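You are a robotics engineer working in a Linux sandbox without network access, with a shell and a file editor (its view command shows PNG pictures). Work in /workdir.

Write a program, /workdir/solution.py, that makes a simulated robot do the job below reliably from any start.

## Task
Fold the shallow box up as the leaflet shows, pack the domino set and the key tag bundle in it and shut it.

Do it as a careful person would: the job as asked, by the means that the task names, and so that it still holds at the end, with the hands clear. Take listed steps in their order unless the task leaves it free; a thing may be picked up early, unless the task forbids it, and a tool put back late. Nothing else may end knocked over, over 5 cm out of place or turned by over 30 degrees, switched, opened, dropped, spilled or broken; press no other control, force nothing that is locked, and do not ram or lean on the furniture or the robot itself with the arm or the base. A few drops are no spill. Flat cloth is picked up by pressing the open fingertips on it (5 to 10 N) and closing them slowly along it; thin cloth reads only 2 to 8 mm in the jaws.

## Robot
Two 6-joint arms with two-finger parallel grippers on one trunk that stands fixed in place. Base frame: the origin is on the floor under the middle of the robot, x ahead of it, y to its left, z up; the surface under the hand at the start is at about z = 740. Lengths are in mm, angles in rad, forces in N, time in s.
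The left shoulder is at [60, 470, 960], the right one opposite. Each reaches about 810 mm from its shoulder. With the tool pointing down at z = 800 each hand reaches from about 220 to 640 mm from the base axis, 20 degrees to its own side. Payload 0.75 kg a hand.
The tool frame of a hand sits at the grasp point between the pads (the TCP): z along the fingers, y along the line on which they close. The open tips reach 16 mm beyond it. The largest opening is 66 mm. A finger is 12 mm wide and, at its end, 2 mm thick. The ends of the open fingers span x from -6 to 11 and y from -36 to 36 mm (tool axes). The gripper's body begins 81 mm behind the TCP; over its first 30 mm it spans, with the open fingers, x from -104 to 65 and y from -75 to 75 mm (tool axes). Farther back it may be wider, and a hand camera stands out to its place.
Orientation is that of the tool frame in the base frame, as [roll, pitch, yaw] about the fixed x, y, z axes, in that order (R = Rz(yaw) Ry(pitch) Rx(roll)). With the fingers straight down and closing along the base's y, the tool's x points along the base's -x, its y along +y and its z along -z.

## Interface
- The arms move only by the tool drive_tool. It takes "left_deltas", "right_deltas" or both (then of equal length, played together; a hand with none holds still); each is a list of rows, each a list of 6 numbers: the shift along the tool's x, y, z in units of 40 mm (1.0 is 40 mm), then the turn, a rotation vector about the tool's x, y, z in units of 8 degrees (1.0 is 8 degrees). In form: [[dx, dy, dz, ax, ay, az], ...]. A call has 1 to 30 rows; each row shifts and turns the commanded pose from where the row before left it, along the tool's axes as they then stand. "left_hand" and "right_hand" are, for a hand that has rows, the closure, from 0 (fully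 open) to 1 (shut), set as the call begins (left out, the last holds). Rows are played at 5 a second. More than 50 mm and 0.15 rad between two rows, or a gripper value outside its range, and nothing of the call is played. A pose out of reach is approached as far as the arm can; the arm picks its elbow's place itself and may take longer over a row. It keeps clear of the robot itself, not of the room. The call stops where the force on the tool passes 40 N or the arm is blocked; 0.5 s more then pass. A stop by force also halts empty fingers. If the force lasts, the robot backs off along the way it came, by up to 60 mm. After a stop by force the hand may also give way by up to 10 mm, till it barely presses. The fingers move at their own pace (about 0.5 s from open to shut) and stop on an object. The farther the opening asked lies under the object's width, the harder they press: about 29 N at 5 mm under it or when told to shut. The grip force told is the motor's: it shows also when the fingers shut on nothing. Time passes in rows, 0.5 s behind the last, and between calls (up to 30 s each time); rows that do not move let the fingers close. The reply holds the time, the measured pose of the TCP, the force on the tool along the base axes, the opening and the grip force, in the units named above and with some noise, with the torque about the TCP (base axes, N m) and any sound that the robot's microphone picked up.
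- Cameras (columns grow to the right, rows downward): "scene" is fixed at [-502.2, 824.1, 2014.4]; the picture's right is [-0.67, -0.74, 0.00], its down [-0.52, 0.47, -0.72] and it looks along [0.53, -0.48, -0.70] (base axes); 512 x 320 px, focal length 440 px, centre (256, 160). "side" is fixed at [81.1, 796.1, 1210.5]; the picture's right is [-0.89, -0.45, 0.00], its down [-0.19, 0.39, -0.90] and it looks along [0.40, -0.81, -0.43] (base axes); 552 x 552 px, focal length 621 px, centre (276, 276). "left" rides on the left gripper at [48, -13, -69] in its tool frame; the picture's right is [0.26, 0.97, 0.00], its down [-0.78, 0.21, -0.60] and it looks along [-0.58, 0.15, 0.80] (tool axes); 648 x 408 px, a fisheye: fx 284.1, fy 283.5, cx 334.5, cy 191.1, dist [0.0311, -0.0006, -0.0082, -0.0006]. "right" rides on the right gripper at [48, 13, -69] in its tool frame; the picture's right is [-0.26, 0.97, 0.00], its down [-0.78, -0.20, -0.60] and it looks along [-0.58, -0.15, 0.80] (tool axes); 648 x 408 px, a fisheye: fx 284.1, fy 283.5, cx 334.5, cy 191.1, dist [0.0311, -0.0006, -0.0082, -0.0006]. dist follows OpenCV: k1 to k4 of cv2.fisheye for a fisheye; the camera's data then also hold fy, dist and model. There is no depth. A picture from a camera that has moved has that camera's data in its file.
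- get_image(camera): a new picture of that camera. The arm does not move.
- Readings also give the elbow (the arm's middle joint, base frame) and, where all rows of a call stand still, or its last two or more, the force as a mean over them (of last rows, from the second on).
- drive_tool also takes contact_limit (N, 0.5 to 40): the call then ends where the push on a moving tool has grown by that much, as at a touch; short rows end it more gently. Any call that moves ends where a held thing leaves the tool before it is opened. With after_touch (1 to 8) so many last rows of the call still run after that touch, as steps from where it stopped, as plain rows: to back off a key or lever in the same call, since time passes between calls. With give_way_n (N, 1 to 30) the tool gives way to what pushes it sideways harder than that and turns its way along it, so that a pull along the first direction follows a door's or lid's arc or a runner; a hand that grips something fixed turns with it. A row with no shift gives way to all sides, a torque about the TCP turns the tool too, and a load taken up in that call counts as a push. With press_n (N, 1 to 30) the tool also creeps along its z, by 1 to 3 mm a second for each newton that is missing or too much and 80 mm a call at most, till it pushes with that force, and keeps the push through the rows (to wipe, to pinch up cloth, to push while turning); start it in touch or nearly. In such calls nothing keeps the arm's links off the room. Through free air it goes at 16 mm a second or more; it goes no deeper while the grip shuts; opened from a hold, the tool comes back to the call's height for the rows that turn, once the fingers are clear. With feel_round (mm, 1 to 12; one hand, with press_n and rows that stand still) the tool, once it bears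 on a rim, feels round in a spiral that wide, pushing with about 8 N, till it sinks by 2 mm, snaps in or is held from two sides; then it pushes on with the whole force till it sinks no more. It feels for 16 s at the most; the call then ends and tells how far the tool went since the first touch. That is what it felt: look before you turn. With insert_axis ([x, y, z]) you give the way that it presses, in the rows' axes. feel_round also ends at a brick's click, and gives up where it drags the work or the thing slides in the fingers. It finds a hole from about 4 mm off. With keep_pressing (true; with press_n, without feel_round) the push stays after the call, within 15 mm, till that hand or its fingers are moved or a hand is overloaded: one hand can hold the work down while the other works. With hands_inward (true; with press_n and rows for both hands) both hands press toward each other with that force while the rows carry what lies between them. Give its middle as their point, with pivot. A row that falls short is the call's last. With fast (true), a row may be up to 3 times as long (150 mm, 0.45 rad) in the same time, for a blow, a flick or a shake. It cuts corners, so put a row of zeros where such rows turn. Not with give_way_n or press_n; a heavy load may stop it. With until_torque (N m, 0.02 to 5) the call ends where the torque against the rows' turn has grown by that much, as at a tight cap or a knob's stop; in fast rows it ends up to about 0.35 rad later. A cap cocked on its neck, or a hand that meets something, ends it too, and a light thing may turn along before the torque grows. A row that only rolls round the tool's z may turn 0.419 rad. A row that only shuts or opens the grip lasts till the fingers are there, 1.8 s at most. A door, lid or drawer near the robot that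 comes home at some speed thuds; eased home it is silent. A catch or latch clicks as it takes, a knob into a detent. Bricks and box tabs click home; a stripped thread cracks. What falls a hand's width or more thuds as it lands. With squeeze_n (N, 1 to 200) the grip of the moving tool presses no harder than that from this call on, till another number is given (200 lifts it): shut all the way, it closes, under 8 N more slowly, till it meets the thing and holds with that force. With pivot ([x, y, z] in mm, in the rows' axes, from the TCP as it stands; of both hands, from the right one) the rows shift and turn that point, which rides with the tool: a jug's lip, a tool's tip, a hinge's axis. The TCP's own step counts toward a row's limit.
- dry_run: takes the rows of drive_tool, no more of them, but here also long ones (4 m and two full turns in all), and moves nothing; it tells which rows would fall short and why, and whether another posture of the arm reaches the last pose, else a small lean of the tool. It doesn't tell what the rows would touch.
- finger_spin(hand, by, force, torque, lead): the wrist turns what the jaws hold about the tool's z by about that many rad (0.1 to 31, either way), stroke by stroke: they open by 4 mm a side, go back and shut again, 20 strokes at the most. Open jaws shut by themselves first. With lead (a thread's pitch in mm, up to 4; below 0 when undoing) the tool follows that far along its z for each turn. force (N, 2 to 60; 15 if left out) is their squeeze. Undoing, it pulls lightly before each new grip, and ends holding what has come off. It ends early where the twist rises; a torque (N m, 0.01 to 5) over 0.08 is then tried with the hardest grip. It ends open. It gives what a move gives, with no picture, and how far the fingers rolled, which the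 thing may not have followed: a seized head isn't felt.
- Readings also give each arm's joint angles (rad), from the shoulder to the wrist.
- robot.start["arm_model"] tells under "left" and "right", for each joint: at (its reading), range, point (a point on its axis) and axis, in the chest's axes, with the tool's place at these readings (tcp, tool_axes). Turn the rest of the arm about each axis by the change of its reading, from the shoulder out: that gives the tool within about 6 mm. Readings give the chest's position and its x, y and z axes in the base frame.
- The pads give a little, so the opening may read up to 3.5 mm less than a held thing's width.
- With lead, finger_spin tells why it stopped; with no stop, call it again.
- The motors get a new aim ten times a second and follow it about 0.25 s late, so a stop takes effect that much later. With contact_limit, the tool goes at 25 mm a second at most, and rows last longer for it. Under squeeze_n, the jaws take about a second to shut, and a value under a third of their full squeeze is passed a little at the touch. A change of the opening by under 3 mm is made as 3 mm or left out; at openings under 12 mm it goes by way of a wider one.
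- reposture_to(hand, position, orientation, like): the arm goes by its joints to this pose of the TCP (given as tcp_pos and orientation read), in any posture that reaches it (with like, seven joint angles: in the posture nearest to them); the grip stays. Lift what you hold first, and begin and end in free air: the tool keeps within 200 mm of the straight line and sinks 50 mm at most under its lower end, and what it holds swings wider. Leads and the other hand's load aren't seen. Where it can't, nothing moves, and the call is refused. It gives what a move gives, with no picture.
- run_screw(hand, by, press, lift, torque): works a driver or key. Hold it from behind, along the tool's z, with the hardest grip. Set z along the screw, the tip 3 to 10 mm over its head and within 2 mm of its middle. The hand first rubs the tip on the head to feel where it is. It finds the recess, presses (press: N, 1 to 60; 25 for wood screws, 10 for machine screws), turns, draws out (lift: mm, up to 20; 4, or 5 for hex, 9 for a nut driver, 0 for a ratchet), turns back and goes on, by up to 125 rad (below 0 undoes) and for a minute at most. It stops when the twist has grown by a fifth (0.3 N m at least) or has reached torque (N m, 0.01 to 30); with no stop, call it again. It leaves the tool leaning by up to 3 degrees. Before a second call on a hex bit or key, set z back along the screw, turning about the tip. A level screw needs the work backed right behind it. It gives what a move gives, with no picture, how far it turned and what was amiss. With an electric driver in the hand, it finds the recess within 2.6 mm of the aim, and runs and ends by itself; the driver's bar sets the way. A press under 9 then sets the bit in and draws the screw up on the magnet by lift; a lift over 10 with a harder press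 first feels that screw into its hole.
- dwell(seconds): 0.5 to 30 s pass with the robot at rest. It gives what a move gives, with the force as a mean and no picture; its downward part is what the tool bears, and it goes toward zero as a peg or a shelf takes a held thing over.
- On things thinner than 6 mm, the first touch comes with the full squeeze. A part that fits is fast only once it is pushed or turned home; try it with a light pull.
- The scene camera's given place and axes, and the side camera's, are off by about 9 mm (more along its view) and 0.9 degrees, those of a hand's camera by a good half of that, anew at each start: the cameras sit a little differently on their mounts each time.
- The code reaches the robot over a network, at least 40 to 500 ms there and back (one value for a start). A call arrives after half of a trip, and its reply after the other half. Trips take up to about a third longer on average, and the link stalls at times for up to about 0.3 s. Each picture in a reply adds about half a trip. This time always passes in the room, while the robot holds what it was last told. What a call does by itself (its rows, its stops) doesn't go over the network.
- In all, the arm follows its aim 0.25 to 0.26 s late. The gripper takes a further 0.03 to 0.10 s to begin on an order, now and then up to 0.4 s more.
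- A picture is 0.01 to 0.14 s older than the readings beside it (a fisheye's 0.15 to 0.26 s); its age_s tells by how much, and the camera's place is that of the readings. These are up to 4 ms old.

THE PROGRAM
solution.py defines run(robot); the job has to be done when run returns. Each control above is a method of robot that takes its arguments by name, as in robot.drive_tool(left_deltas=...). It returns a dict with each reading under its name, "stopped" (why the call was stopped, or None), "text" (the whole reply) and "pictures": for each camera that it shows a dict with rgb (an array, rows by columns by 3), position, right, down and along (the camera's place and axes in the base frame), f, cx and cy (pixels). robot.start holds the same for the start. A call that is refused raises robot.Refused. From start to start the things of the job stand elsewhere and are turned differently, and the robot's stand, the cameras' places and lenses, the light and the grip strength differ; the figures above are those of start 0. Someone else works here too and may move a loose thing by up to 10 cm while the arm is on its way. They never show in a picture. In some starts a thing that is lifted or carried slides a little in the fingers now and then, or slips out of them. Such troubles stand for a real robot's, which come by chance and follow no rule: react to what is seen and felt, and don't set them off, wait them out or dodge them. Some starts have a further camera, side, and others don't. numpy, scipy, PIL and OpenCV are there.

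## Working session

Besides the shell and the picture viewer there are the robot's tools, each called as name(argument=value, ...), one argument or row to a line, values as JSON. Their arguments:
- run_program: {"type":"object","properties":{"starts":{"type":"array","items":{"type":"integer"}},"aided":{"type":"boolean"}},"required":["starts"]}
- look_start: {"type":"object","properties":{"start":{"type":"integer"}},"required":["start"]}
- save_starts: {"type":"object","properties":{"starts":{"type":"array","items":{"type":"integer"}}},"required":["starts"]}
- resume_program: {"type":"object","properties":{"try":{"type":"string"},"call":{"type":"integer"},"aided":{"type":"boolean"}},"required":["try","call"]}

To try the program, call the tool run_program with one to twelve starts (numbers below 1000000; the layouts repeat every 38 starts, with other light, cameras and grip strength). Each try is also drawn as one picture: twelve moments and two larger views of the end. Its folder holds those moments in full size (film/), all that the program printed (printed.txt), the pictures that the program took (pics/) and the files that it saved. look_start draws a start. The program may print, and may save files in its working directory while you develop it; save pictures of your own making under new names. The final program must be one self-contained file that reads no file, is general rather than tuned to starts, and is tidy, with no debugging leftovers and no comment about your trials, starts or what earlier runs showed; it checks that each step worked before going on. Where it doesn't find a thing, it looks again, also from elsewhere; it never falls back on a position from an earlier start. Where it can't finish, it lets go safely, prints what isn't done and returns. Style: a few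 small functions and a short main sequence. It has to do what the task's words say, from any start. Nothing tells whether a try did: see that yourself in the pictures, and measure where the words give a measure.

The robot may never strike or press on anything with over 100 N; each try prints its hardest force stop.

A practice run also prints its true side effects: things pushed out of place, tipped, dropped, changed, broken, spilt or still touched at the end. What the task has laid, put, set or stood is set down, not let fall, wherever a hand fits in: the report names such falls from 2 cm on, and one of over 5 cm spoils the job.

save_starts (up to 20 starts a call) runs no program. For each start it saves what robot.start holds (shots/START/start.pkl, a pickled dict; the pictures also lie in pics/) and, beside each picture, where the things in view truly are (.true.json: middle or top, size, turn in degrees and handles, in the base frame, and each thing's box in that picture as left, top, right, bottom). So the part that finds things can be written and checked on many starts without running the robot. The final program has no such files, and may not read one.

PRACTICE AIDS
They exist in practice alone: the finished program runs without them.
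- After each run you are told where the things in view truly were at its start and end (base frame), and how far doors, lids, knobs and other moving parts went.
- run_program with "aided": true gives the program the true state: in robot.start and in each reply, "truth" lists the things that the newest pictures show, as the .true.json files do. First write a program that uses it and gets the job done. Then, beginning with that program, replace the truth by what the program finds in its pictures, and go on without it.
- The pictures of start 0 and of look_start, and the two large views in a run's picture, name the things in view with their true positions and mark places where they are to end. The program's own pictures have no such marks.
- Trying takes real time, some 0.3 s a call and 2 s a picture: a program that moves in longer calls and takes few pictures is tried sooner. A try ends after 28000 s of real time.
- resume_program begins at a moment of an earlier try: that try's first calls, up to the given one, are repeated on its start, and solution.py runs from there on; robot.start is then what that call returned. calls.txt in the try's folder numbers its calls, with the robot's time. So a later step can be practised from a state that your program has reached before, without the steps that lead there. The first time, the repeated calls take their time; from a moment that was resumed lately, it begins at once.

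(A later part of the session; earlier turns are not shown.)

```bash
cd /workdir; ls runs/121_start6094 runs/121_start6094/pics; cat src/vision.py
```

```text
runs/121_start6094:
calls.txt
film
film.png
pics
printed.txt
solution.py

runs/121_start6094/pics:
000_left.json
000_left.png
000_right.json
000_right.png
000_scene.json
000_scene.png
000_side.json
000_side.png
008_right.json
008_right.png
019_right.json
019_right.png
# ---------------------------------------------------------------- the box

CARD = 3.0
THINGS = {'domino set': vec(110, 45, 26), 'key tag bundle': vec(100, 40, 25)}
Panel = namedtuple('Panel', 'parent crease outward corners')


def blank():
    """The panels of the flat blank, parents first. Paired ones carry the sign of their u."""
    def whole(*half):
        return [*half, *((-u, v) for u, v in reversed(half))]
    panels = {
        'base': Panel(None, (0, 0), V, whole((76.5, -81.6), (76.5, 81.6))),
        'front': Panel('base', (0, -81.6), -V, whole((77.7, -131.5), (77.7, -81.6))),
        'top': Panel('front', (0, -131.5), -V, whole((73.7, -138.4), (73.7, -131.5))),
        'inner': Panel('top', (0, -138.4), -V, whole((25, -185.5), (28, -188.7), (55, -188.7), (58, -185.5),
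                                                     (70.5, -185.5), (73.5, -138.4))),
        'back': Panel('base', (0, 81.6), V, whole((75.5, 81.6), (75.5, 131.8))),
        'lid': Panel('back', (0, 131.8), V, whole((72, 131.8), (72, 284.6))),
        'flap': Panel('lid', (0, 284.6), V, whole((67.5, 284.6), (54, 325)))}
    for s in (1, -1):
        def half(*corners):
            return [(s * u, v) for u, v in corners][::s]
        panels['side', s] = Panel('base', (76.5 * s, 0), s * U, half(
            (76.5, -78.2), (126.3, -78.2), (126.3, 78.2), (76.5, 78.2)))
        panels['front ear', s] = Panel(('side', s), (0, -78.2), -V, half(
            (79, -137.3), (114, -137.3), (124.5, -117), (124.5, -78.2), (79, -78.2)))
        panels['back ear', s] = Panel(('side', s), (0, 78.2), V, half(
            (79, 78.2), (124.5, 78.2), (124.5, 116), (115, 135.6), (79, 135.6)))
        panels['wing', s] = Panel('lid', (72 * s, 0), s * U, half(
            (72, 138.5), (80, 141), (88, 146), (94, 152), (104, 167), (113.3, 183), (113.3, 261), (72, 277)))
    return panels


def rim(corners):
    """Points along an outline on the card's two faces, and the outward direction at each."""
    points, normals = [], []
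    for a, b in zip(np.array(corners, float), np.roll(corners, -1, 0)):
        length = np.linalg.norm(b - a)
        for d in np.arange(2.5, length - 2, 4):
            points.append([[*a + (b - a) * d / length, z] for z in (0, CARD)])
            normals.append([(b - a)[1] / length, (a - b)[0] / length, 0])
    return np.array(points), np.array(normals)


PANELS = blank()
RIMS = {name: rim(panel.corners) for name, panel in PANELS.items()}


class Box(Frame):
    """Where the box lies and how far each of its creases is folded."""

    def __init__(self, *pose):
        super().__init__(*pose)
        self.angles = dict.fromkeys(PANELS, 0.0)
        self.expected = {}                          # the angles that the work since the last look should have given
        self.prised = dict.fromkeys(PANELS, 0)      # how far each flap has been tipped up, all tries added
        self.loose = set()                          # the creases that have been broken
        self.held = vec(0, 257, CARD / 2)           # the point at which the lid is pinched

    @property
    def opening(self):
        """The angle by which the lid's end stands off the table."""
        return max(0, self.angles['back'] + 0.75 * self.angles['lid'])

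    def placements(self):
        placed = {None: (self.axes, self.world(np.zeros(3)))}
        for name, panel in PANELS.items():
            (R, t), crease = placed[panel.parent], vec(*panel.crease, CARD / 2)
            fold = R @ turn((panel.outward[1], -panel.outward[0], 0), self.angles[name])
            placed[name] = fold, t + (R - fold) @ crease
        return [(name, *placed[name]) for name in PANELS]

    def edges(self):
        """Points on the panels' edges, with the directions outward and along the edge."""
        parts = [(RIMS[name][0] @ R.T + t, RIMS[name][1] @ R.T, np.cross(Z, RIMS[name][1]) @ R.T)
                 for name, R, t in self.placements()]
        return [np.concatenate(part) for part in zip(*parts)]

    def silhouette(self, eye, grid):
        """The part of the table that the box hides from an eye."""
        mask = np.zeros(grid.shape, np.uint8)
        for name, R, t in self.placements():
            corners = np.array([(u, v, z) for u, v in PANELS[name].corners for z in (0, CARD)]) @ R.T + t
            cv2.fillConvexPoly(mask, cv2.convexHull(np.int32(grid.pixels(corners, eye) * 16)), 1, shift=4)
        return mask


# ---------------------------------------------------------------- seeing

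class Grid:
    """A map of the table: rows along x, columns along y."""

    def __init__(self, centre, half, cell):
        self.corner, self.cell = np.subtract(centre[:2], half), cell
        self.shape = tuple(int(2 * h / cell) + 1 for h in half)

    def points(self, height=0):
        xy = np.moveaxis(np.indices(self.shape), 0, -1) * self.cell + self.corner
        return np.dstack([xy, np.full(self.shape, TABLE + height)])

    def pixels(self, points, eye):
        """Column and row of the places that lie behind the points, seen from the eye."""
        scale = (eye[2] - TABLE) / np.maximum(eye[2] - points[..., 2:], 10)
        return ((eye[:2] + (points[..., :2] - eye[:2]) * scale - self.corner) / self.cell)[..., ::-1]


ROOM = Grid((500, 0), (340, 700), 4)


class View:
    """A hand camera's picture. Its pixels are sorted by their colour relative to the blue table's."""

    def __init__(self, arm, joints, picture):
        self.arm, self.joints, self.lens = arm, joints, picture
        rgb = cv2.GaussianBlur(picture['rgb'].astype(np.float32), (0, 0), 0.8) + 4
        log = np.log(rgb)
        colour = np.dstack([log[..., 0] - log[..., 1], log[..., 1] - log[..., 2], log.max(2)])
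        blue = (log[..., 2] - log[..., 0] > 0.2) & (rgb.max(2) > 70)
        check(blue.sum() > 2000, 'the table is not in view')
        red, yellow, light = np.moveaxis(colour - np.median(colour[blue], 0), 2, 0)
        self.table = (red + yellow < 0.3) & (light > -0.9)
        self.card = (red + yellow > 0.74) & (red < 0.8) & (light > -1.0)
        self.colours = {'domino set': (yellow - 0.6 * red > 0.31) & (abs(red - 0.4) < 0.2) & (light > -0.6),
                        'key tag bundle': (red > 0.9) & (light > -0.8)}
        self.warmth = rgb[..., 0] - rgb[..., 2]

    @classmethod
    def take(cls, arm):
        arm.rig.wait(0.5)
        return cls(arm, arm.joints, arm.rig.robot.get_image(camera=arm.name)['pictures'][arm.name])

    @property
    def camera(self):
        return self.arm.camera(self.joints)

    def sample(self, image, points, camera=None):
        """What an image of this view holds at an array of points in the room."""
        (eye, axes), lens = camera or self.camera, self.lens
        x, y, z = np.moveaxis((points - eye) @ axes, -1, 0)
        r = np.hypot(x, y) + 1e-9
        angle = np.minimum(np.arctan2(r, z), 1.4)
        scale = angle * np.polyval([*lens['dist'][::-1], 1], angle ** 2) / r
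        return cv2.remap(np.float32(image), np.float32(lens['f'] * x * scale + lens['cx']),
                         np.float32(lens['fy'] * y * scale + lens['cy']), cv2.INTER_LINEAR)

    def table_outline(self, grid):
        """A map of where the table is: within what shows of it, or where it is known to be."""
        solid = cv2.erode(np.uint8(self.sample(self.table, grid.points()) > 0.9), np.ones((3, 3)), iterations=2)
        if solid.any():
            cv2.fillConvexPoly(solid, cv2.convexHull(cv2.findNonZero(solid)), 1)
        return solid | self.arm.rig.over_table(grid.points())

    def evidence(self, grid):
        """A map with 1 where card shows within the table's outline, -1 where the table shows, else 0."""
        table, card = (self.sample(image, grid.points()) for image in (self.table, self.card))
        return card * self.table_outline(grid) - table

    def search(self, box, shift, swing, step=4):
        """Put the box where its silhouette agrees best with the picture, within a shift and swing of its place."""
        evidence, found = cv2.copyMakeBorder(self.evidence(ROOM), 85, 85, 85, 85, cv2.BORDER_CONSTANT), []
        near = np.uint8(np.linalg.norm(ROOM.points()[..., :2] - box.pose[:2], axis=2) < shift)
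        for box.pose[2] in box.pose[2] + np.arange(-swing, swing + 1, step):
            shape = box.silhouette(self.camera[0], Grid(box.pose, (340, 340), ROOM.cell))
            _, score, _, at = cv2.minMaxLoc(cv2.matchTemplate(evidence, np.float32(shape), cv2.TM_CCORR), near)
            found.append((score, *ROOM.corner + vec(*at[::-1]) * ROOM.cell, box.pose[2]))
        box.pose = vec(*max(found)[1:])

    def scan(self, box):
        """Set the worked creases to what agrees best with the picture, between their former and expected angles."""
        grid, before, expected = Grid(box.pose, (260, 380), 2), dict(box.angles), box.expected
        evidence, eye = self.evidence(grid), self.camera[0]

        def score(angles):
            box.angles.update(angles)
            return (box.silhouette(eye, grid) * evidence).sum() - 0.6 * sum(abs(angles[n] - expected[n]) for n in angles)
        for names in (expected, *([name] for name in expected)):
            choices = [{n: before[n] + f * (expected[n] - before[n]) for n in names} for f in np.linspace(0, 1, 12)]
            box.angles.update(max(choices, key=score))

    def fit(self, box):
        """Fit the box's place and angles to its outline. Tells whether they agree."""
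        names = [name for name in PANELS if name in box.expected or box.angles[name]]

        def residuals(x):
            box.pose = x[:3]
            box.angles.update(zip(names, x[3:]))
            return misses(box.edges()[0][index], planes, camera)
        x = prior = np.r_[box.pose, [box.angles[name] for name in names]]
        camera, spread = self.camera, np.r_[30, 30, 10, [12 if name in box.expected else 1.5 for name in names]]
        for reach in (14, 8, 4, 3):
            index, planes, share = self.match(box, reach)
            x = robust_fit(residuals, x, spread, reach / 4, prior)
            residuals(x)
        return share > 0.75 and len(planes) > 50

    def find(self, name, size, floor):
        """The place of a thing to be packed, its u along its length, or None; and whether its top has that size.

        Side faces may add to the patch of its colour, but only towards the camera."""
        grid = Grid((500, 0), (280, 680), 2)
        mask = np.uint8(self.sample(self.colours[name], grid.points(floor + size[2])) > 0.5)
        mask = cv2.morphologyEx(mask, cv2.MORPH_CLOSE, np.ones((5, 5))) * self.table_outline(grid)
        mask = cv2.morphologyEx(mask, cv2.MORPH_OPEN, np.ones((7, 7)))
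        points = grid.points()[..., :2]
        middle = points.reshape(-1, 2)[cv2.GaussianBlur(np.float32(mask), (0, 0), 15).argmax()]
        points = points[(mask > 0) & (np.linalg.norm(points - middle, axis=2) < 90)]
        if len(points) < 120:
            return None, False
        centre, sides, yaw = cv2.minAreaRect(np.float32(points))
        place = Frame(*centre, (yaw + 90 * (sides[0] > sides[1])) % 180 - 90, floor)
        eye, excess = place.local(self.camera[0]), np.sort(sides)[::-1] + 2 - size[:2]
        flanks = size[2] / eye[2] * np.maximum(abs(eye[:2]) - size[:2] / 2, 0)
        place.pose[:2] -= place.axes[:2, :2] @ (np.sign(eye[:2]) * np.clip(excess, 0, flanks) / 2)
        return place, np.all((-8 < excess) & (excess < 8 + flanks))

    def match(self, box, reach, camera=None):
        """Find the box's outline against the table, up to reach mm from where it should be.

        Gives the edge points found, the plane of sight that each lies in (camera axes) and the share found."""
        eye, axes = camera or self.camera
        points, outward, along = box.edges()
        normals = unit(np.cross(points[:, 0] - eye, along))
        normals *= np.sign((normals * outward).sum(1, keepdims=True))
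        face = ((points[:, 1] - points[:, 0]) * normals).sum(1) > 0
        points, grid = points[np.arange(len(face)), face * 1], Grid(box.pose, (400, 400), 1)
        column, row = np.clip(np.rint(grid.pixels(points + 3 * normals, eye)), 0, 800).astype(int).T
        index = np.flatnonzero(box.silhouette(eye, grid)[row, column] == 0)
        steps = np.arange(-reach - 3, reach + 3.1, 0.5)
        lines = points[index, None] + normals[index, None] * steps[:, None]
        card, table, warmth = (self.sample(image, lines, (eye, axes)) for image in (self.card, self.table, self.warmth))
        drop = (warmth[:, 4:-8] - warmth[:, 8:-4]) * (card[:, :-12] > 0.5) * (table[:, 12:] > 0.5)
        seen = drop.max(1) > 4
        wrong = (table.min(1) > 0.5) | (card.min(1) > 0.5) & self.arm.rig.over_table(lines[:, -1])
        rays = lines[np.arange(len(index)), drop.argmax(1) + 6] - eye
        planes = unit(np.cross(rays, along[index])) * 200 / np.linalg.norm(rays, axis=1, keepdims=True)
        return (index[seen], face[index][seen] * 1), planes[seen] @ axes, seen.sum() / max((seen | wrong).sum(), 1)


def misses(points, planes, camera):
    """How far points lie off their planes of sight, as if seen from 200 mm."""
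    return ((points - camera[0]) @ camera[1] * planes).sum(1)


def robust_fit(residuals, x, spread, scale, prior=None):
    """Gauss-Newton with Cauchy weights; x is drawn towards the prior by its spread."""
    prior = x if prior is None else prior
    for _ in range(4):
        r = residuals(x)
        J = np.array([residuals(x + d) - r for d in np.eye(len(x)) * 0.01]).T * 100
        weighted = J.T * 0.1 / (1 + (r / scale) ** 2)
        x = x - np.linalg.solve(weighted @ J + np.diag(spread ** -2.0), weighted @ r + (x - prior) / spread ** 2)
    return x


def align(view, box):
    """Match the flat blank in a view whose camera is not calibrated yet."""
    box, x = Box(*box.pose), np.zeros(6)
    view.search(box, 70, 12)
    points, (eye, axes) = box.edges()[0], view.camera

    def camera(x):
        return eye + x[:3], turn(x[3:]) @ axes
    for reach in (20, 12, 8, 5, 3, 3):
        index, planes, share = view.match(box, reach, camera(x))
        x = robust_fit(lambda x: misses(points[index], planes, camera(x)), x, vec(30, 30, 10, 5, 5, 5), reach / 4, 0 * x)
    return (view, index, planes) if share > 0.8 and len(planes) > 80 else None


def calibrate(rig, box, matches):
    """Fit both arms' errors and the blank's place to all matches. Gives each view's typical miss."""
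    def residuals(x):
        box.pose, rig.front.errors, rig.back.errors = x[:3], x[3:18], x[18:]
        points = box.edges()[0]
        return [misses(points[index], planes, view.camera) for view, index, planes in matches]
    x = prior = np.r_[box.pose, np.zeros(30)]
    spread = np.r_[50, 50, 10, ([1, 1, 1, 2, 2, 3] + [4] * 3 + [0.5] * 3 + [1.5] * 3) * 2]
    for scale in (20, 5, 1.5):
        x = robust_fit(lambda x: np.concatenate(residuals(x)), x, spread, scale, prior)
    return np.array([np.median(abs(r)) for r in residuals(x)])
```

```bash
cd /workdir && cat src/look.py src/main.py
```

```text
# ---------------------------------------------------------------- finding things

WORLD, GRASP = Frame(), tool(0, 10)
LYING = [0, 1, 2], [0, 2, 1]      # a thing's length, width and height when it lies flat and on its side


def rest(*arms):
    """Take hands out of the way, the upper one first, each high over its own end of the table."""
    for arm in sorted(arms, key=lambda arm: -arm.target()[2]):
        way = WORLD.way((310, 400 * arm.side, 250), tool(), tip())
        if np.linalg.norm(arm.target(way.at) - way.p) > 1:
            arm.rise(120)
            try:
                arm.jump(way)
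            except Failed:      # the other hand is too near for a move by the joints
                arm.go(Way(arm.target() + 100 * unit(way.p - arm.target()), None, None, np.zeros(3)))
                arm.jump(way)


def vantage(arm, target, R, distance):
    """The hand's place from which its camera sees a point clear of the fingers."""
    return Way(target - R @ (distance * vec(-0.3, 0.1 * arm.side, 0.95)), R, arm.mount[0], np.zeros(3))


def look_from(arm, way):
    arm.jump(way)
    return View.take(arm)


def find_blank(rig):
    """Find the blank roughly, and mirror the world if its lid lies on the right."""
    for arm in rig.arms:
        arm.go(grip=0, squeeze=200)
        rest(arm)
    for side, y in ((0, -40), (1, 40), (0, -200), (1, 200)):
        arm, box = rig.arms[side], Box(450, 0, 0)
        view = look_from(arm, WORLD.way((290, y, 290), tool(), tip()))
        rest(arm)
        view.search(box, 400, 180)
        if align(view, box):
            if abs(box.pose[2]) > 90:
                rig.face(-rig.mirror[1])
                box.pose = vec(box.pose[0], -box.pose[1], (-box.pose[2]) % 360 - 180)
            return box
    raise Failed('the blank was not found')


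def survey(rig):
    """Calibrate both arms and their cameras on the flat blank, and map the table."""
    postures = ((0, 0, 0), (0, 35, -90), (-80, 0, 0), (-80, 35, 90), (0, 35, 90), (40, 40, 20), (90, 35, 0),
                (90, 0, 0), (90, 25, 180), (165, 20, 0))
    for distance in (250, 280, 230):
        box, matches, rig.views = find_blank(rig), [], []
        for arm in rig.arms:
            s, target = -arm.side, box.world((0, 70 + 160 * arm.side, 0))
            target[0] = np.clip(target[0], 400, 440)
            ways = [vantage(arm, target, tool(s * yaw, tilt, s * towards), distance) for yaw, tilt, towards in postures]
            views = [look_from(arm, way) for way in ways if arm.reaches(way)]
            matches += filter(None, (align(view, box) for view in views))
            rest(arm)
            rig.views += [*views, View.take(arm)]
        if matches:
            calibrate(rig, box, matches)
            matches = [(view, *match[:2]) for view in rig.views if len((match := view.match(box, 6))[1]) > 30]
        if all(sum(view.arm is arm for view, _, _ in matches) >= 6 for arm in rig.arms):
            if calibrate(rig, box, matches).max() < 1.2:
                rig.edge = ROOM.points()[(table_map(rig).sum(1) > 60).argmax(), 0, 0]
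                for arm in rig.arms:
                    arm.resync()
                return box
    raise Failed('the cameras could not be calibrated on the blank')


def table_map(rig):
    return np.any([view.sample(view.table, ROOM.points()) > 0.9 for view in rig.views], 0)


def locate(arm, box):
    """Measure where the box lies, and how far the creases that have been worked are folded."""
    pose, before = box.pose, box.angles
    lid_up = max(before['back'], box.expected.get('back', 0)) > 15
    v, clearance = (-50, 0) if arm is arm.rig.front else (235, 110 * lid_up)
    for u, shift, z in ((-60, 0, 140), (-70, 40, 220), (-30, -30, 180)):
        arm.hover(box.way((u, v + shift * arm.side, 0), tool(), tip()), OPEN, z + clearance)
        view = View.take(arm)
        for moved in (False, True):
            box.pose, box.angles = pose.copy(), dict(before)
            if moved:
                view.search(box, 130, 40)
            view.scan(box)
            if view.fit(box):
                box.expected = {}
                return
        box.pose, box.angles = pose, before
    raise Failed('the box was not found as expected')


def arm_for(rig, place):
    return rig.arms[int(place.pose[1] > 0)]


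def grasp_tool(arm, place):
    """The hand's orientation for taking a thing across its width, leaning outward if the thing lies far off."""
    heading = np.degrees(np.arctan2(*(place.world(0 * Z) - arm.shoulder)[1::-1])) - place.pose[2]
    choices = [turn(turn(Z, heading) @ -V, tilt) @ GRASP for tilt in range(0, 41, 4)]
    return next((R for R in choices if all(arm.reaches(place.way(z * Z, R, tip())) for z in (12, 110))), choices[-1])


def look_down(arm, place, distance):
    """Look at a place between the open fingers."""
    R = grasp_tool(arm, place)
    p = 26 * Z - R @ vec(-0.3 * distance, 0, distance)
    arm.hover(place.way(p, R, tip()), OPEN, p[2])
    return View.take(arm)


def close_in(rig, box, name, place, distances):
    """Look at a place and follow the thing that shows there until it lies whole under the hand."""
    arm = arm_for(rig, place)
    with suppress(Failed):
        for distance in distances:
            last, (u, v, _) = place, box.local(place.world(0 * Z))
            view, floor = look_down(arm, place, distance), CARD * (abs(u) < 110 and -80 < v < 285)
            found = [view.find(name, THINGS[name][order], floor) for order in LYING]
            place, whole = max(found, key=lambda result: result[1])
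            if not place or arm_for(rig, place) is not arm:
                break
            if whole and distance < 200 and np.linalg.norm((place.pose - last.pose)[:2]) < 25:
                return place
    rest(arm)
    return None


def find_thing(rig, box, name):
    """Look for a thing where it was last seen, then all over the table. The hand ends up over it."""
    spots = [Frame(x, y * side) for x, y in ((460, 380), (600, 330), (580, 500), (430, 180)) for side in (-1, 1)]
    for spot in filter(None, [rig.things.get(name), *spots]):
        if place := close_in(rig, box, name, spot, (210, 90, 90, 130, 90)[spot not in spots:]):
            rig.things[name] = place
            return place
    raise Failed(f'the {name} was not found')

# ---------------------------------------------------------------- moving things

def stations(rig):
    """Where the box is to lie for its front, for its lid and for packing, so that all is in reach.

    The flaps on the near side lie either well on the table or well over its edge, where no finger catches on it."""
    x = np.clip(402, rig.edge + 86, rig.edge + 96) if rig.edge > 290 else max(410, rig.edge + 150)
    beyond = max(0, x - 400)
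    return vec(x, -85 - 1.5 * beyond, 0), vec(x, -20 + 0.3 * beyond, 0), vec(400 + 0.9 * beyond, -20 + 0.3 * beyond, 0)


def touch(arm, box, end, force):
    """Press on the hand's end of the box, at a point that it can follow until the box lies at `end`."""
    leans = ((0, 25, 70), (0, 40, 55), (-40, 40, 55), (45, 25, 90))
    spots = (205, 245, 270) if arm.side > 0 else (-20, -50, -105)
    for v, (u, tilt, towards) in product(spots if box.angles['front'] else spots[::-1], leans):
        p, R = vec(u, v, CARD), tool(0, tilt, -arm.side * towards)
        points = [frame.world(p) for frame in (box, end)]
        if all(arm.rig.over_table(q - 12 * U) and q[0] > 275 and arm.reaches(Way(q + z * Z, R, tip(), None))
               for q in points for z in (0, 90)):
            way = Way(points[0], R, tip(), 0 * Z)
            arm.hover(way, grip=0)
            arm.press(way, force)
            return p
    raise Failed('the box is out of reach')


def slide(arm, points, weight, pull):
    """Draw the card along with the pressing fingertip, which gives a little and bears less as the arm draws in."""
    flat, height = vec(1, 1, 0), arm.target() * Z
    headings = unit(np.diff([arm.target(), *points], axis=0) * flat)
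    weight *= 1 + 0.2 * headings[0] @ unit((arm.shoulder - points[0]) * flat)
    arm.go(Way(arm.target(), None, None, pull * headings[0] - weight * Z),
           *(Way(p * flat + height + 2 * heading, None, None, pull * heading - weight * Z)
             for p, heading in zip(points, headings)), step=10)
    trace(f'w{weight:.0f} F{I(arm.force)} e{I((points[-1] - arm.where())[:2])}')
    arm.bear(-4 * Z)
    arm.rise(90)


def drag(rig, box, point, goal):
    """Turn the box square about a fingertip of the front hand, then slide a point of it to a goal with that hand.

    The other hand does the turning by the lid, so only while that lies flat."""
    yaw = box.pose[2] if abs(box.pose[2]) < 2.5 or box.opening > 15 else -np.sign(box.pose[2])
    end = Frame.through(point, goal, yaw)
    p = touch(rig.front, box, end, 8)
    if yaw != box.pose[2]:
        frames = [Frame.through(p, rig.front.where(), angle) for angle in np.linspace(box.pose[2], yaw, 7)]
        box.pose = frames[0].pose
        q = touch(rig.back, box, frames[-1], 16)
        slide(rig.back, [frame.world(q) for frame in frames[1:]], 20, 7)
        rest(rig.back)
    rig.front.bear(-16 * Z)
    slide(rig.front, [end.world(p)], 18, 4)
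    box.pose = end.pose


def place(rig, box, station, arm):
    """Bring the box to one of its stations; what counts is the end that is worked on there."""
    point = (-58, 235, 0)[station] * V
    goal = Frame(*stations(rig)[station]).world(point)
    for _ in range(4):
        locate(arm, box)
        if np.all(abs(box.world(point) - goal) < (7, 10, 1)) and (abs(box.pose[2]) < 4.5 or box.opening > 15):
            return
        rest(*rig.arms)
        drag(rig, box, point, goal)
        rest(arm.other)
    raise Failed('the box does not slide into place')


def holds(arm, name):
    return abs(arm.width - THINGS[name][1:]).min() < 6


def pick_up(arm, name, place, R):
    """Take a thing across its width and lift it."""
    arm.hover(place.way(12 * Z, R, tip()), grip=min(OPEN, THINGS[name][1] + 18))
    check(arm.lower(place.way(12 * Z), 20) < 6, f'the fingers do not pass the {name}')
    arm.go(grip=0, hold=3)
    dbg('grasp', arm)
    check(holds(arm, name), f'the {name} is not between the fingers')
    arm.rise(90)


def put_down(arm, name, place, R):
    """Carry the thing in the hand to a place and let go of it once it stands."""
    arm.go(place.way(90 * Z, R), swing=8, hold=1)
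    check(holds(arm, name), f'the {name} has slipped out of the hand')
    check(arm.lower(place.way(10 * Z), 56) < 16, f'something lies under the {name}')
    dbg('down', arm)
    arm.go(grip=arm.width + 7, hold=2)
    arm.rise(100)


def move_thing(rig, name, source, goal):
    """Move a thing from one place to another; where that fails, it is put back."""
    arm = arm_for(rig, source)
    R = grasp_tool(arm, source)
    pick_up(arm, name, source, R)
    try:
        put_down(arm, name, goal, R)
        rig.things[name] = goal
    except Failed:
        arm.resync()
        if holds(arm, name):
            arm.rise(90)
            put_down(arm, name, source, R)
        raise


# ---------------------------------------------------------------- the steps

def free_table(rig, box):
    """The part of the table that neither the box nor the hands will pass over."""
    first, _, last = stations(rig)
    seen = cv2.morphologyEx(np.uint8(table_map(rig)), cv2.MORPH_OPEN, np.ones((9, 9)))
    table, (x, y, _) = cv2.fillConvexPoly(seen, cv2.convexHull(cv2.findNonZero(seen)), 1), ROOM.points().T
    busy = np.uint8((abs(x - first[0]) < 150) & (y > first[1] - 235) & (y < last[1] + 360)).T
    for f in np.linspace(0, 1, 10):
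        busy |= Box(*box.pose + f * (first - box.pose)).silhouette(vec(0, 0, 1e7), ROOM)
    return table & ~cv2.dilate(busy, np.ones((9, 9)))


def lay_ready(rig, box, name):
    """See that a thing to be packed lies out of the way and in easy reach."""
    free, (length, width, _), source = free_table(rig, box), THINGS[name], find_thing(rig, box, name)
    arm = arm_for(rig, source)
    outline = source.world([(u * length / 2, v * width / 2, 0) for u in (-1, 0, 1) for v in (-1, 1)])
    column, row = np.int32(ROOM.pixels(outline, vec(0, 0, 1e7))).T
    dbg(f'{name} {source.pose} {free[row, column]}')
    if not free[row, column].all() or not np.allclose(grasp_tool(arm, source), GRASP):
        spots = ROOM.points()[cv2.erode(free, np.ones((39, 21))) > 0]
        spot = spots[np.linalg.norm(spots - vec(440, 430 * arm.side, TABLE), axis=1).argmin()]
        move_thing(rig, name, source, Frame(*spot[:2]))
    rest(arm)


def loosen(rig, box, name):
    """Break a flap's crease so that the flap stands off the table.

    A flap that hangs over the table's edge hardly shows its angle; then what the fingers felt decides."""
    hinge = CREASES[name]
    arm = rig.arms[int(hinge.origin[1] > 0)]
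    place(rig, box, int(arm is rig.back), arm)
    box.expected = {name: 10}
    lean, held = prise(arm, box, hinge, -90 * arm.side * abs(hinge.outward[0]), 43 - 1.3 * box.angles[name])
    box.prised[name] += lean
    box.expected[name] = max(box.angles[name], lean / 4)
    if held and box.prised[name] >= 38:
        box.angles[name], box.expected[name] = 15, 25
    locate(arm, box)
    check(box.angles[name] > 14.5, 'the flap slipped off the finger')
    box.loose.add(name)


def raise_side(rig, box, s):
    """Fold a side so far over that it stays up."""
    side, ears = ('side', s), [('front ear', s), ('back ear', s)]
    if side not in box.loose:
        loosen(rig, box, side)
    locate(rig.front, box)
    pin(rig.back, box)
    box.expected = {side: 98, **dict.fromkeys(ears, -45)}
    reached = sweep(rig.front, box, CREASES[side])
    locate(rig.front, box)
    if box.angles[side] < 35:
        box.loose.remove(side)
        box.angles.update(dict.fromkeys(ears, 0))
    check(reached and box.angles[side] > 88, 'the side does not stay up')


def fold_front_ear(rig, box, s):
    locate(rig.front, box)
    pin(rig.back, box)
    box.expected = {('side', s): 90, ('front ear', s): 87}
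    twist_ear(rig.front, box, s)
    locate(rig.front, box)
    check(box.angles['front ear', s] > 65, 'the ear does not stay in')


def fold_back_ear(rig, box, s):
    place(rig, box, 2, rig.back)
    clamp(rig.front, box, s)
    box.expected = {('side', s): 90, ('back ear', s): 103}
    push_ear(rig.back, box, s)
    unclamp(rig.front)
    locate(rig.back, box)
    check(box.angles['back ear', s] > 80, 'the ear does not stay in')


def roll_front(rig, box):
    place(rig, box, 0, rig.front)
    pin(rig.back, box)
    box.expected = {'front': 52, 'top': 54, 'inner': 22}
    roll_top(rig.front, box)
    locate(rig.front, box)
    check(box.angles['front'] > 35 and box.angles['top'] + box.angles['inner'] > 50, 'the front wall is not rolled over')


def lock_front(rig, box):
    locate(rig.front, box)
    pin(rig.back, box)
    box.expected = {'front': 90, 'top': 90, 'inner': 90}
    if box.angles['front'] < 80 or not rig.clicks:
        tuck_inner_wall(rig.front, box)
    dbg('tucked')
    press_top(rig.front, box)
    locate(rig.front, box)
    check(box.angles['front'] > 80 and rig.clicks, 'the tabs are not in their slots')
    box.angles.update(front=90, top=90, inner=90)


def raise_back(rig, box):
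    """Stand the back wall and the lid up. The back hand keeps hold of the lid."""
    place(rig, box, 0, rig.back)
    clamp(rig.front, box)
    if box.angles['flap'] > 40:      # a standing flap would jam between the jaws
        box.expected = {'back': 18, 'lid': 2, 'flap': 5}
        lift_by_flap(rig.back, box, 30, 5)
        release_flap(rig.back, box, 30, 5)
        locate(rig.back, box)
    box.expected = {'back': 46, 'lid': 5, 'flap': 15}
    lift_lid(rig.back, box)
    unclamp(rig.front)


def fold_wings_and_flap(rig, box):
    """Fold the raised lid's wings and flap in. The lid is left wide open for packing."""
    wings = {('wing', s): 97 for s in (1, -1)}
    if not 1 < rig.back.width < 6:
        raise_back(rig, box)
    for wing in wings:
        if box.angles[wing] <= 88:
            box.expected[wing] = wings[wing]
            push_wing(rig.front, box, wing[1])
    clamp(rig.front, box)
    box.expected['flap'] = 65
    twist_flap(rig.back, box)
    unclamp(rig.front)
    box.angles.update(back=2, lid=0)
    box.expected.update(back=2, lid=0)
    locate(rig.back, box)
    check(box.angles['flap'] > 50 and min(map(box.angles.get, wings)) > 88, 'the wings and the flap do not stay in')


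def pack(rig, box, name):
    """Lay a thing across the box, where it leaves room for the other one and for the lid's wings and flap."""
    width, in_front = THINGS[name][1], name == min(THINGS, key=lambda thing: rig.things[thing].pose[1])
    slot = vec(0, width / 2 - 46.5 if in_front else 54 - width / 2, CARD)
    place(rig, box, 2, rig.back)
    for _ in range(4):
        rest(*rig.arms)
        source = find_thing(rig, box, name)
        error = np.r_[(box.local(source.world(0 * Z)) - slot)[:2], (source.pose[2] - box.pose[2] + 90) % 180 - 90]
        dbg(f'{name} off {error}')
        if np.all(abs(error) < (5, 7, 6)):
            return rest(*rig.arms)
        move_thing(rig, name, source, Frame(*box.world(slot)[:2], box.pose[2], CARD))
    raise Failed(f'the {name} does not lie in its place')


def shut_lid(rig, box):
    place(rig, box, 2, rig.back)
    clamp(rig.front, box)
    box.expected = {'back': 88, 'lid': 92}
    if box.opening < 25:
        break_back(rig.back, box)
    swing_lid(rig, box)
    tuck_flap(rig, box)
    rest(*rig.arms)
    rig.wait(10)
    locate(rig.front, box)
    check(box.angles['back'] + box.angles['lid'] > 172, 'the lid does not stay shut')


STEPS = [
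    *((f'lay the {name} ready', lay_ready, name) for name in THINGS),
    *(('break the creases of the tray', loosen, name) for name in (('side', 1), ('side', -1), 'inner')),
    *(('raise the sides', raise_side, s) for s in (1, -1)),
    *(('fold the front ears in', fold_front_ear, s) for s in (1, -1)),
    *(('fold the back ears in', fold_back_ear, s) for s in (1, -1)),
    *(('break the creases of the lid', loosen, name) for name in (('wing', 1), ('wing', -1), 'flap')),
    ('roll the front wall over', roll_front),
    ('lock the front wall', lock_front),
    ('raise the back wall and the lid', raise_back),
    ('fold the wings and the flap in', fold_wings_and_flap),
    *((f'pack the {name}', pack, name) for name in THINGS),
    ('shut the lid', shut_lid)]


# ---------------------------------------------------------------- the whole job

def let_go(rig):
    """Ease off, open the fingers a little and take both hands away."""
    for arm in rig.arms:
        arm.resync()
    for arm in rig.arms:
        with suppress(Failed):
            arm.go(grip=arm.width + 12 * (arm.width > 1), squeeze=200, hold=3)
            fingers = arm.goal[1][:, 2]
            for _ in range(3 * (arm.target()[2] > TABLE + 110 and fingers[2] > -0.97)):      # draw off the raised lid
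                arm.go(Way(arm.target() - 30 * fingers, None, None, np.zeros(3)))
        with suppress(Failed):
            rest(arm)


def attempt(rig, step, *arguments, tries=12):
    """Do a step, again if need be."""
    for _ in range(tries):
        try:
            return step(rig, *arguments)
        except (Failed, ValueError, cv2.error) as trouble:
            reason = trouble
            print(f'{step.__name__}: {trouble}')
            dbg(f'RETRY {trouble}', *rig.arms)
            let_go(rig)
    raise Failed(reason)


def run(robot):
    rig, done = Rig(robot), 0
    try:
        box = attempt(rig, survey, tries=2)
        for done, (_, step, *arguments) in enumerate(STEPS):
            attempt(rig, step, box, *arguments)
    except Failed as trouble:
        print(f'Stopped: {trouble}. Not done:', ', '.join(dict.fromkeys(step[0] for step in STEPS[done:])))
    else:
        rest(*rig.arms)
        print('The box is folded, packed and shut.')
```

View /workdir/runs/121_start6094/film.png

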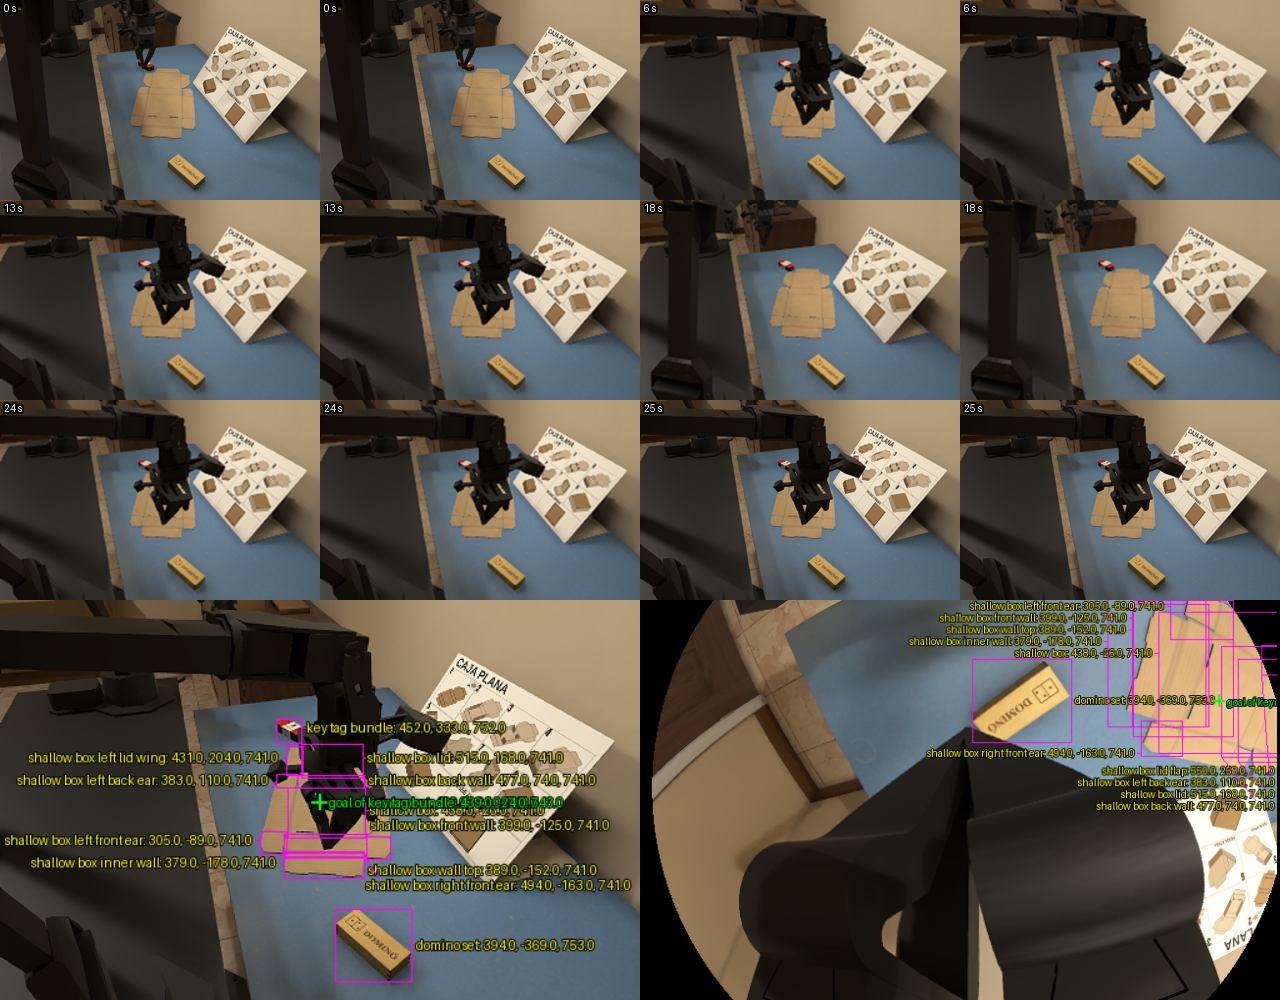

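View /workdir/runs/121_start6094/pics/008_right.png

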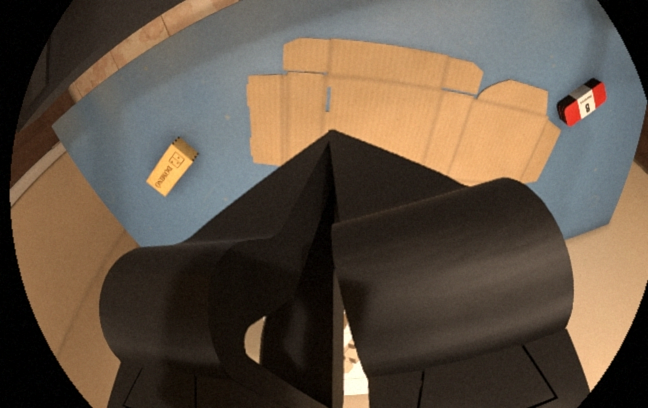

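```bash
cd /workdir && ls runs/121_start6096/pics | grep png | tr '\n' ' '; echo; sed -n 60,150p runs/121_start6096/calls.txt | cut -c1-150; ls runs/121_start6102/pics | grep png | tail -16 | tr '\n' ' '; ls tools dev; cat src/dev.py src/exp.py
```

```text
000_left.png 000_right.png 000_scene.png 000_side.png 008_right.png 013_right.png 017_right.png 020_right.png 024_right.png 028_right.png 031_right.png 035_right.png 038_right.png 042_right.png 045_left.png 049_left.png 052_left.png 056_left.png 059_left.png 063_left.png 066_left.png 070_left.png 073_left.png 077_left.png 081_left.png 086_right.png 091_right.png 112_right.png 117_right.png 139_right.png 143_right.png 164_right.png 181_right.png 195_right.png 210_right.png 224_right.png 239_right.png 258_right.png 272_right.png 290_right.png 
60 70.4 s reposture_to
61 71.5 s dwell
62 71.6 s get_image
63 73.8 s reposture_to
64 74.8 s dwell
65 74.9 s get_image
66 78.8 s reposture_to
67 79.9 s dwell
68 80.0 s get_image
69 85.0 s reposture_to
70 86.2 s drive_tool
71 87.3 s dwell
72 87.4 s get_image
73 89.6 s reposture_to
74 90.4 s drive_tool
75 91.5 s dwell
76 91.5 s get_image
77 92.9 s reposture_to
78 93.7 s drive_tool
79 94.7 s drive_tool
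80 95.5 s drive_tool
81 96.2 s drive_tool
82 97.0 s drive_tool
83 97.8 s drive_tool
84 98.6 s drive_tool
85 100.4 s drive_tool
86 101.8 s drive_tool
87 103.4 s drive_tool
88 105.7 s reposture_to
89 107.1 s drive_tool
90 107.9 s reposture_to
91 110.0 s reposture_to
92 111.2 s drive_tool
93 112.3 s dwell
94 112.4 s get_image
95 114.1 s reposture_to
96 114.9 s drive_tool
97 116.0 s dwell
98 116.1 s get_image
99 117.3 s drive_tool
100 118.6 s reposture_to
101 119.5 s drive_tool
102 120.5 s drive_tool
103 121.2 s drive_tool
104 122.0 s drive_tool
105 122.8 s drive_tool
106 123.6 s drive_tool
107 124.4 s drive_tool
108 126.2 s drive_tool
109 127.6 s drive_tool
110 129.2 s drive_tool
111 131.4 s reposture_to
112 132.8 s drive_tool
113 133.6 s reposture_to
114 135.6 s reposture_to
115 136.8 s drive_tool
116 137.9 s dwell
117 138.0 s get_image
118 139.2 s reposture_to
119 139.9 s drive_tool
120 141.0 s dwell
121 141.1 s get_image
122 142.2 s drive_tool
123 143.6 s reposture_to
124 144.8 s drive_tool
125 145.8 s drive_tool
126 146.6 s drive_tool
127 147.4 s drive_tool
128 148.2 s drive_tool
129 149.0 s drive_tool
130 149.8 s drive_tool
131 151.2 s drive_tool
132 152.7 s drive_tool
133 154.9 s reposture_to
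134 156.3 s drive_tool
135 157.1 s reposture_to
136 159.2 s reposture_to
137 160.0 s drive_tool
138 161.1 s dwell
139 161.2 s get_image
140 162.4 s drive_tool
141 163.9 s reposture_to
142 165.2 s drive_tool
143 166.2 s drive_tool
144 167.0 s drive_tool
145 167.8 s drive_tool
146 169.2 s drive_tool
147 170.6 s drive_tool
148 173.0 s reposture_to
149 174.4 s drive_tool
150 175.2 s reposture_to
570_left.png 607_left.png 611_left.png 644_left.png 649_right.png 670_right.png 697_right.png 702_right.png 737_right.png 742_left.png 867_left.png 876_left.png 892_left.png 968_left.png 977_left.png 992_left.png dev:
cam.py
e1.py
e10.py
e11.py
e12.py
e13.py
e14.py
e15.py
e16.py
e17.py
e18.py
e19.py
e2.py
e20.py
e21.py
e22.py
e23.py
e24.py
e25.py
e26.py
e27.py
e28.py
e29.py
e3.py
e30.py
e31.py
e32.py
e33.py
e34.py
e35.py
e4.py
e5.py
e6.py
e7.py
e8.py
e9.py
exp_lid.py
exp_lock.py
exp_prise.py
kin.py
lib0.py
lib1.py
lib2.py
ops1.py
solution_107.py

tools:
brief.sh
build.sh
calib1.py
calib2.py
calib3.py
calib4.py
colour.py
colour2.py
dry.py
ed.py
extent.py
fitbody.py
fr.py
geom.py
lean.py
locks.sh
locs.py
ls_starts.py
nlib.py
offfind.py
offline.py
out.sh
peek.py
plot.py
prises.py
prises2.py
retries.sh
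sag.py
sheet.py
span.py
templ.py
templ2.py
tips.py
tipzoom.py
topview.py
trace.py


# ================================================================ DEV HARNESS (not in the final program)
import os, pickle, time, traceback
np.set_printoptions(suppress=True, linewidth=220, formatter={'float': lambda v: f'{v:.1f}'.rstrip('0').rstrip('.')})
I = lambda v: str(np.round(v).astype(int).tolist()).replace(' ', '')
AB = lambda n: ''.join(w[0] for w in n.split()[2:]).upper() if n != 'shallow box lid' else 'lid'
import builtins
def print(*a): 
    with open('out.txt', 'a') as f: builtins.print(*a, file=f)
class Spy:
    def __init__(s, robot): s.r = robot; s.start = robot.start; s.Refused = robot.Refused; s.log = []; s.n = 0; s.truth = robot.start.get('truth'); s.rig = None
    def __getattr__(s, name):
        def f(**k):
            s.n += 1
            try: r = getattr(s.r, name)(**k)
            except s.r.Refused as e: print(s.n, 'REFUSED', name, str(e)[:150]); s.n -= 1; raise
            e = dict(n=s.n, f=name, r={a: b for a, b in r.items() if a not in ('arm_model', 'pictures')})
            if name == 'get_image':
                e['pic'] = r['pictures'][k['camera']]; e['cam'] = k['camera']; s.truth = r.get('truth')
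            else:
                if r['stopped']: print(s.n, 'STOP', r['stopped'][8:70])
                for l in r['text'].split('\n'):
                    if 'out of reach' in l: print(s.n, 'SHORT', l[:5], l[-70:])
                    if l.startswith('heard'): print(s.n, l)
            if s.rig: e['arms'] = {a.name: dict(goal=a.goal, at=a.at, push=a.push, errors=a.errors, side=a.side, sent=a.sent, slack=a.slack, aim=a.aim) for a in s.rig.arms}
            if STATE.get('box'): e['box'] = (STATE['box'].pose.copy(), dict(STATE['box'].angles))
            s.log.append(e); return r
        return f
STATE = {}
def truth_text(short=False):
    spy = STATE['spy']; T = spy.truth
    if not T: return ''
    m = spy.rig.mirror[1]; b = [t for t in T if t['name'] == 'shallow box']; out = ''
    if b and STATE.get('box'):
        p = vec(b[0]['centre'][0], b[0]['centre'][1] * m, b[0]['yaw'] if m > 0 else 180 - b[0]['yaw']); d = STATE['box'].pose - p; d[2] = (d[2] + 180) % 360 - 180
        out = f"d{d - STATE.setdefault('bias', d)}" if not short else ''
    seen = STATE.setdefault('seen', {}); new = {AB(t['name']): round(t['now']) for t in T if 'now' in t}
    new = {k: v for k, v in sorted(new.items()) if abs(v - seen.get(k, 0)) > 1.5}; seen.update(new)
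    return out + ' ' + ' '.join(f'{k}{v}' for k, v in new.items())
def trace(t):
    with open('out.txt', 'a') as f: f.write(t + ' ')
def dbg(tag, *arms, cam=None):
    spy = STATE.get('spy')
    if not spy: return
    spy.get_image(camera=cam or ('side' if 'side' in spy.start0['pictures'] else 'scene')); spy.log[-1]['tag'] = tag; box = STATE.get('box') or Box()
    print(spy.n, tag, *[f"{a.name[0]}{I(box.local(a.where()))} e{I(box.local(a.where()) - box.local(a.goal[0] + a.goal[1] @ a.at))} F{I(a.force @ box.axes)} w{a.width:.0f}" for a in arms], truth_text(not tag.endswith('!')))
SN = lambda n: n if isinstance(n, str) else ''.join(w[0] for w in n[0].split()) + '+-'[n[1] < 0]
_locate, _calibrate = locate, calibrate
def locate(arm, box):
    STATE['box'] = box; expect = box.expected
    try: _locate(arm, box)
    finally:
        if 'spy' in STATE and (expect or np.abs(box.pose - STATE.get('last', 0)).max() > 2): STATE['last'] = box.pose.copy(); print(STATE['spy'].n, 'at', box.pose, *[f'{SN(n)}={box.angles[n]:.0f}' for n in expect], '|', truth_text())
def calibrate(rig, box, matches):
    e = _calibrate(rig, box, matches); STATE['box'] = box
    print('cal', len(matches), 'of', len(rig.views) - 2, 'miss', round(np.median(e), 2), round(e.max(), 2), box.pose, rig.front.errors[:6], rig.back.errors[:6]); return e
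def save_state(i, rig, box, spy):
    arms = [{k: v for k, v in a.__dict__.items() if k != 'rig'} for a in rig.arms]
    views = [(v.arm.side, v.joints, v.lens) for v in rig.views] if i <= 1 else []
    rest = {k: v for k, v in rig.__dict__.items() if k not in ('robot', 'front', 'back', 'arms', 'views', 'things')}
    pickle.dump(dict(i=i, arms=arms, views=views, rig=rest, things={k: (*v.pose, v.height - TABLE) for k, v in rig.things.items()}, box=box.__dict__, bias=STATE.get('bias', 0), start0=spy.start0), open(f'state{spy.n}.pkl', 'wb'))
def load_state(d, n, spy):
    S = pickle.load(open(f'/workdir/runs/{d}/state{n}.pkl', 'rb')); spy.start = spy.start0 = S['start0']; spy.n = n; rig = Rig(spy); rig.__dict__.update(S['rig'])
    for a, v in zip(rig.arms, S['arms']): a.__dict__.update(v)
    rig.views = [View(rig.arms[int(s > 0)], j, l) for s, j, l in S['views']]; rig.things = {k: Frame(*v) for k, v in S['things'].items()}
    box = STATE['box'] = Box(); box.__dict__.update({k: v for k, v in S['box'].items() if v is not None}); STATE['bias'] = S['bias']; return S['i'], rig, box
def which(prefix, now):
    if not isinstance(prefix, str): return prefix
    import glob; best = []
    for f in glob.glob(f'/workdir/runs/{prefix}_start*/state*.pkl'):
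        r = pickle.load(open(f, 'rb'))['rig']['reading']
        best.append((sum(abs(np.subtract(r[k], now[k])).sum() for k in ('left_joint angles', 'right_joint angles')) + abs(r['t'] - now['t']) / 300, f.split('/')[-2], int(f.split('state')[-1][:-4])))
    print('resume', min(best)); return min(best)[1:]
def run(robot):
    spy = STATE['spy'] = Spy(robot); spy.start0 = robot.start; first, box = 0, None
    if DEV.get('resume'): first, rig, box = load_state(*which(DEV['resume'], robot.start), spy)
    else: rig = Rig(spy)
    spy.rig = rig; t0 = time.time()
    try:
        if box is None: box = attempt(rig, survey, tries=2); print('edge', rig.edge, 'flip', rig.mirror[1]); truth_text()
        if DEV.get('exp'): experiment(rig, box); return
        for i, (_, step, *a) in list(enumerate(STEPS))[first:]:
            save_state(i, rig, box, spy)
            if i == DEV.get('stop'): break
            if i in DEV.get('skip', ()): continue
            print('==', i, step.__name__, *map(SN, [x if not isinstance(x, int) else str(x) for x in a]), spy.n); attempt(rig, step, box, *a, tries=DEV.get('tries', 3))
        else: rest(*rig.arms); print('ALL DONE')
    except Failed as e: print('FAILED', spy.n, e); dbg('failed', *rig.arms) if STATE.get('box') else 0
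    except Exception: print(traceback.format_exc()[-700:])
    finally: pickle.dump(dict(log=spy.log, start=spy.start0, mirror=rig.mirror), open('log.pkl', 'wb')); print('real', round(time.time() - t0)); builtins.print(''.join(open('out.txt').readlines()[-3:])[-250:])

def experiment(rig, box):
    raise_back(rig, box)
    fold_wings_and_flap(rig, box)
    print('AGAIN'); let_go(rig); box.angles['wing', -1] = 85
    fold_wings_and_flap(rig, box)
    for name in THINGS: attempt(rig, pack, box, name, tries=2)
    shut_lid(rig, box)
```

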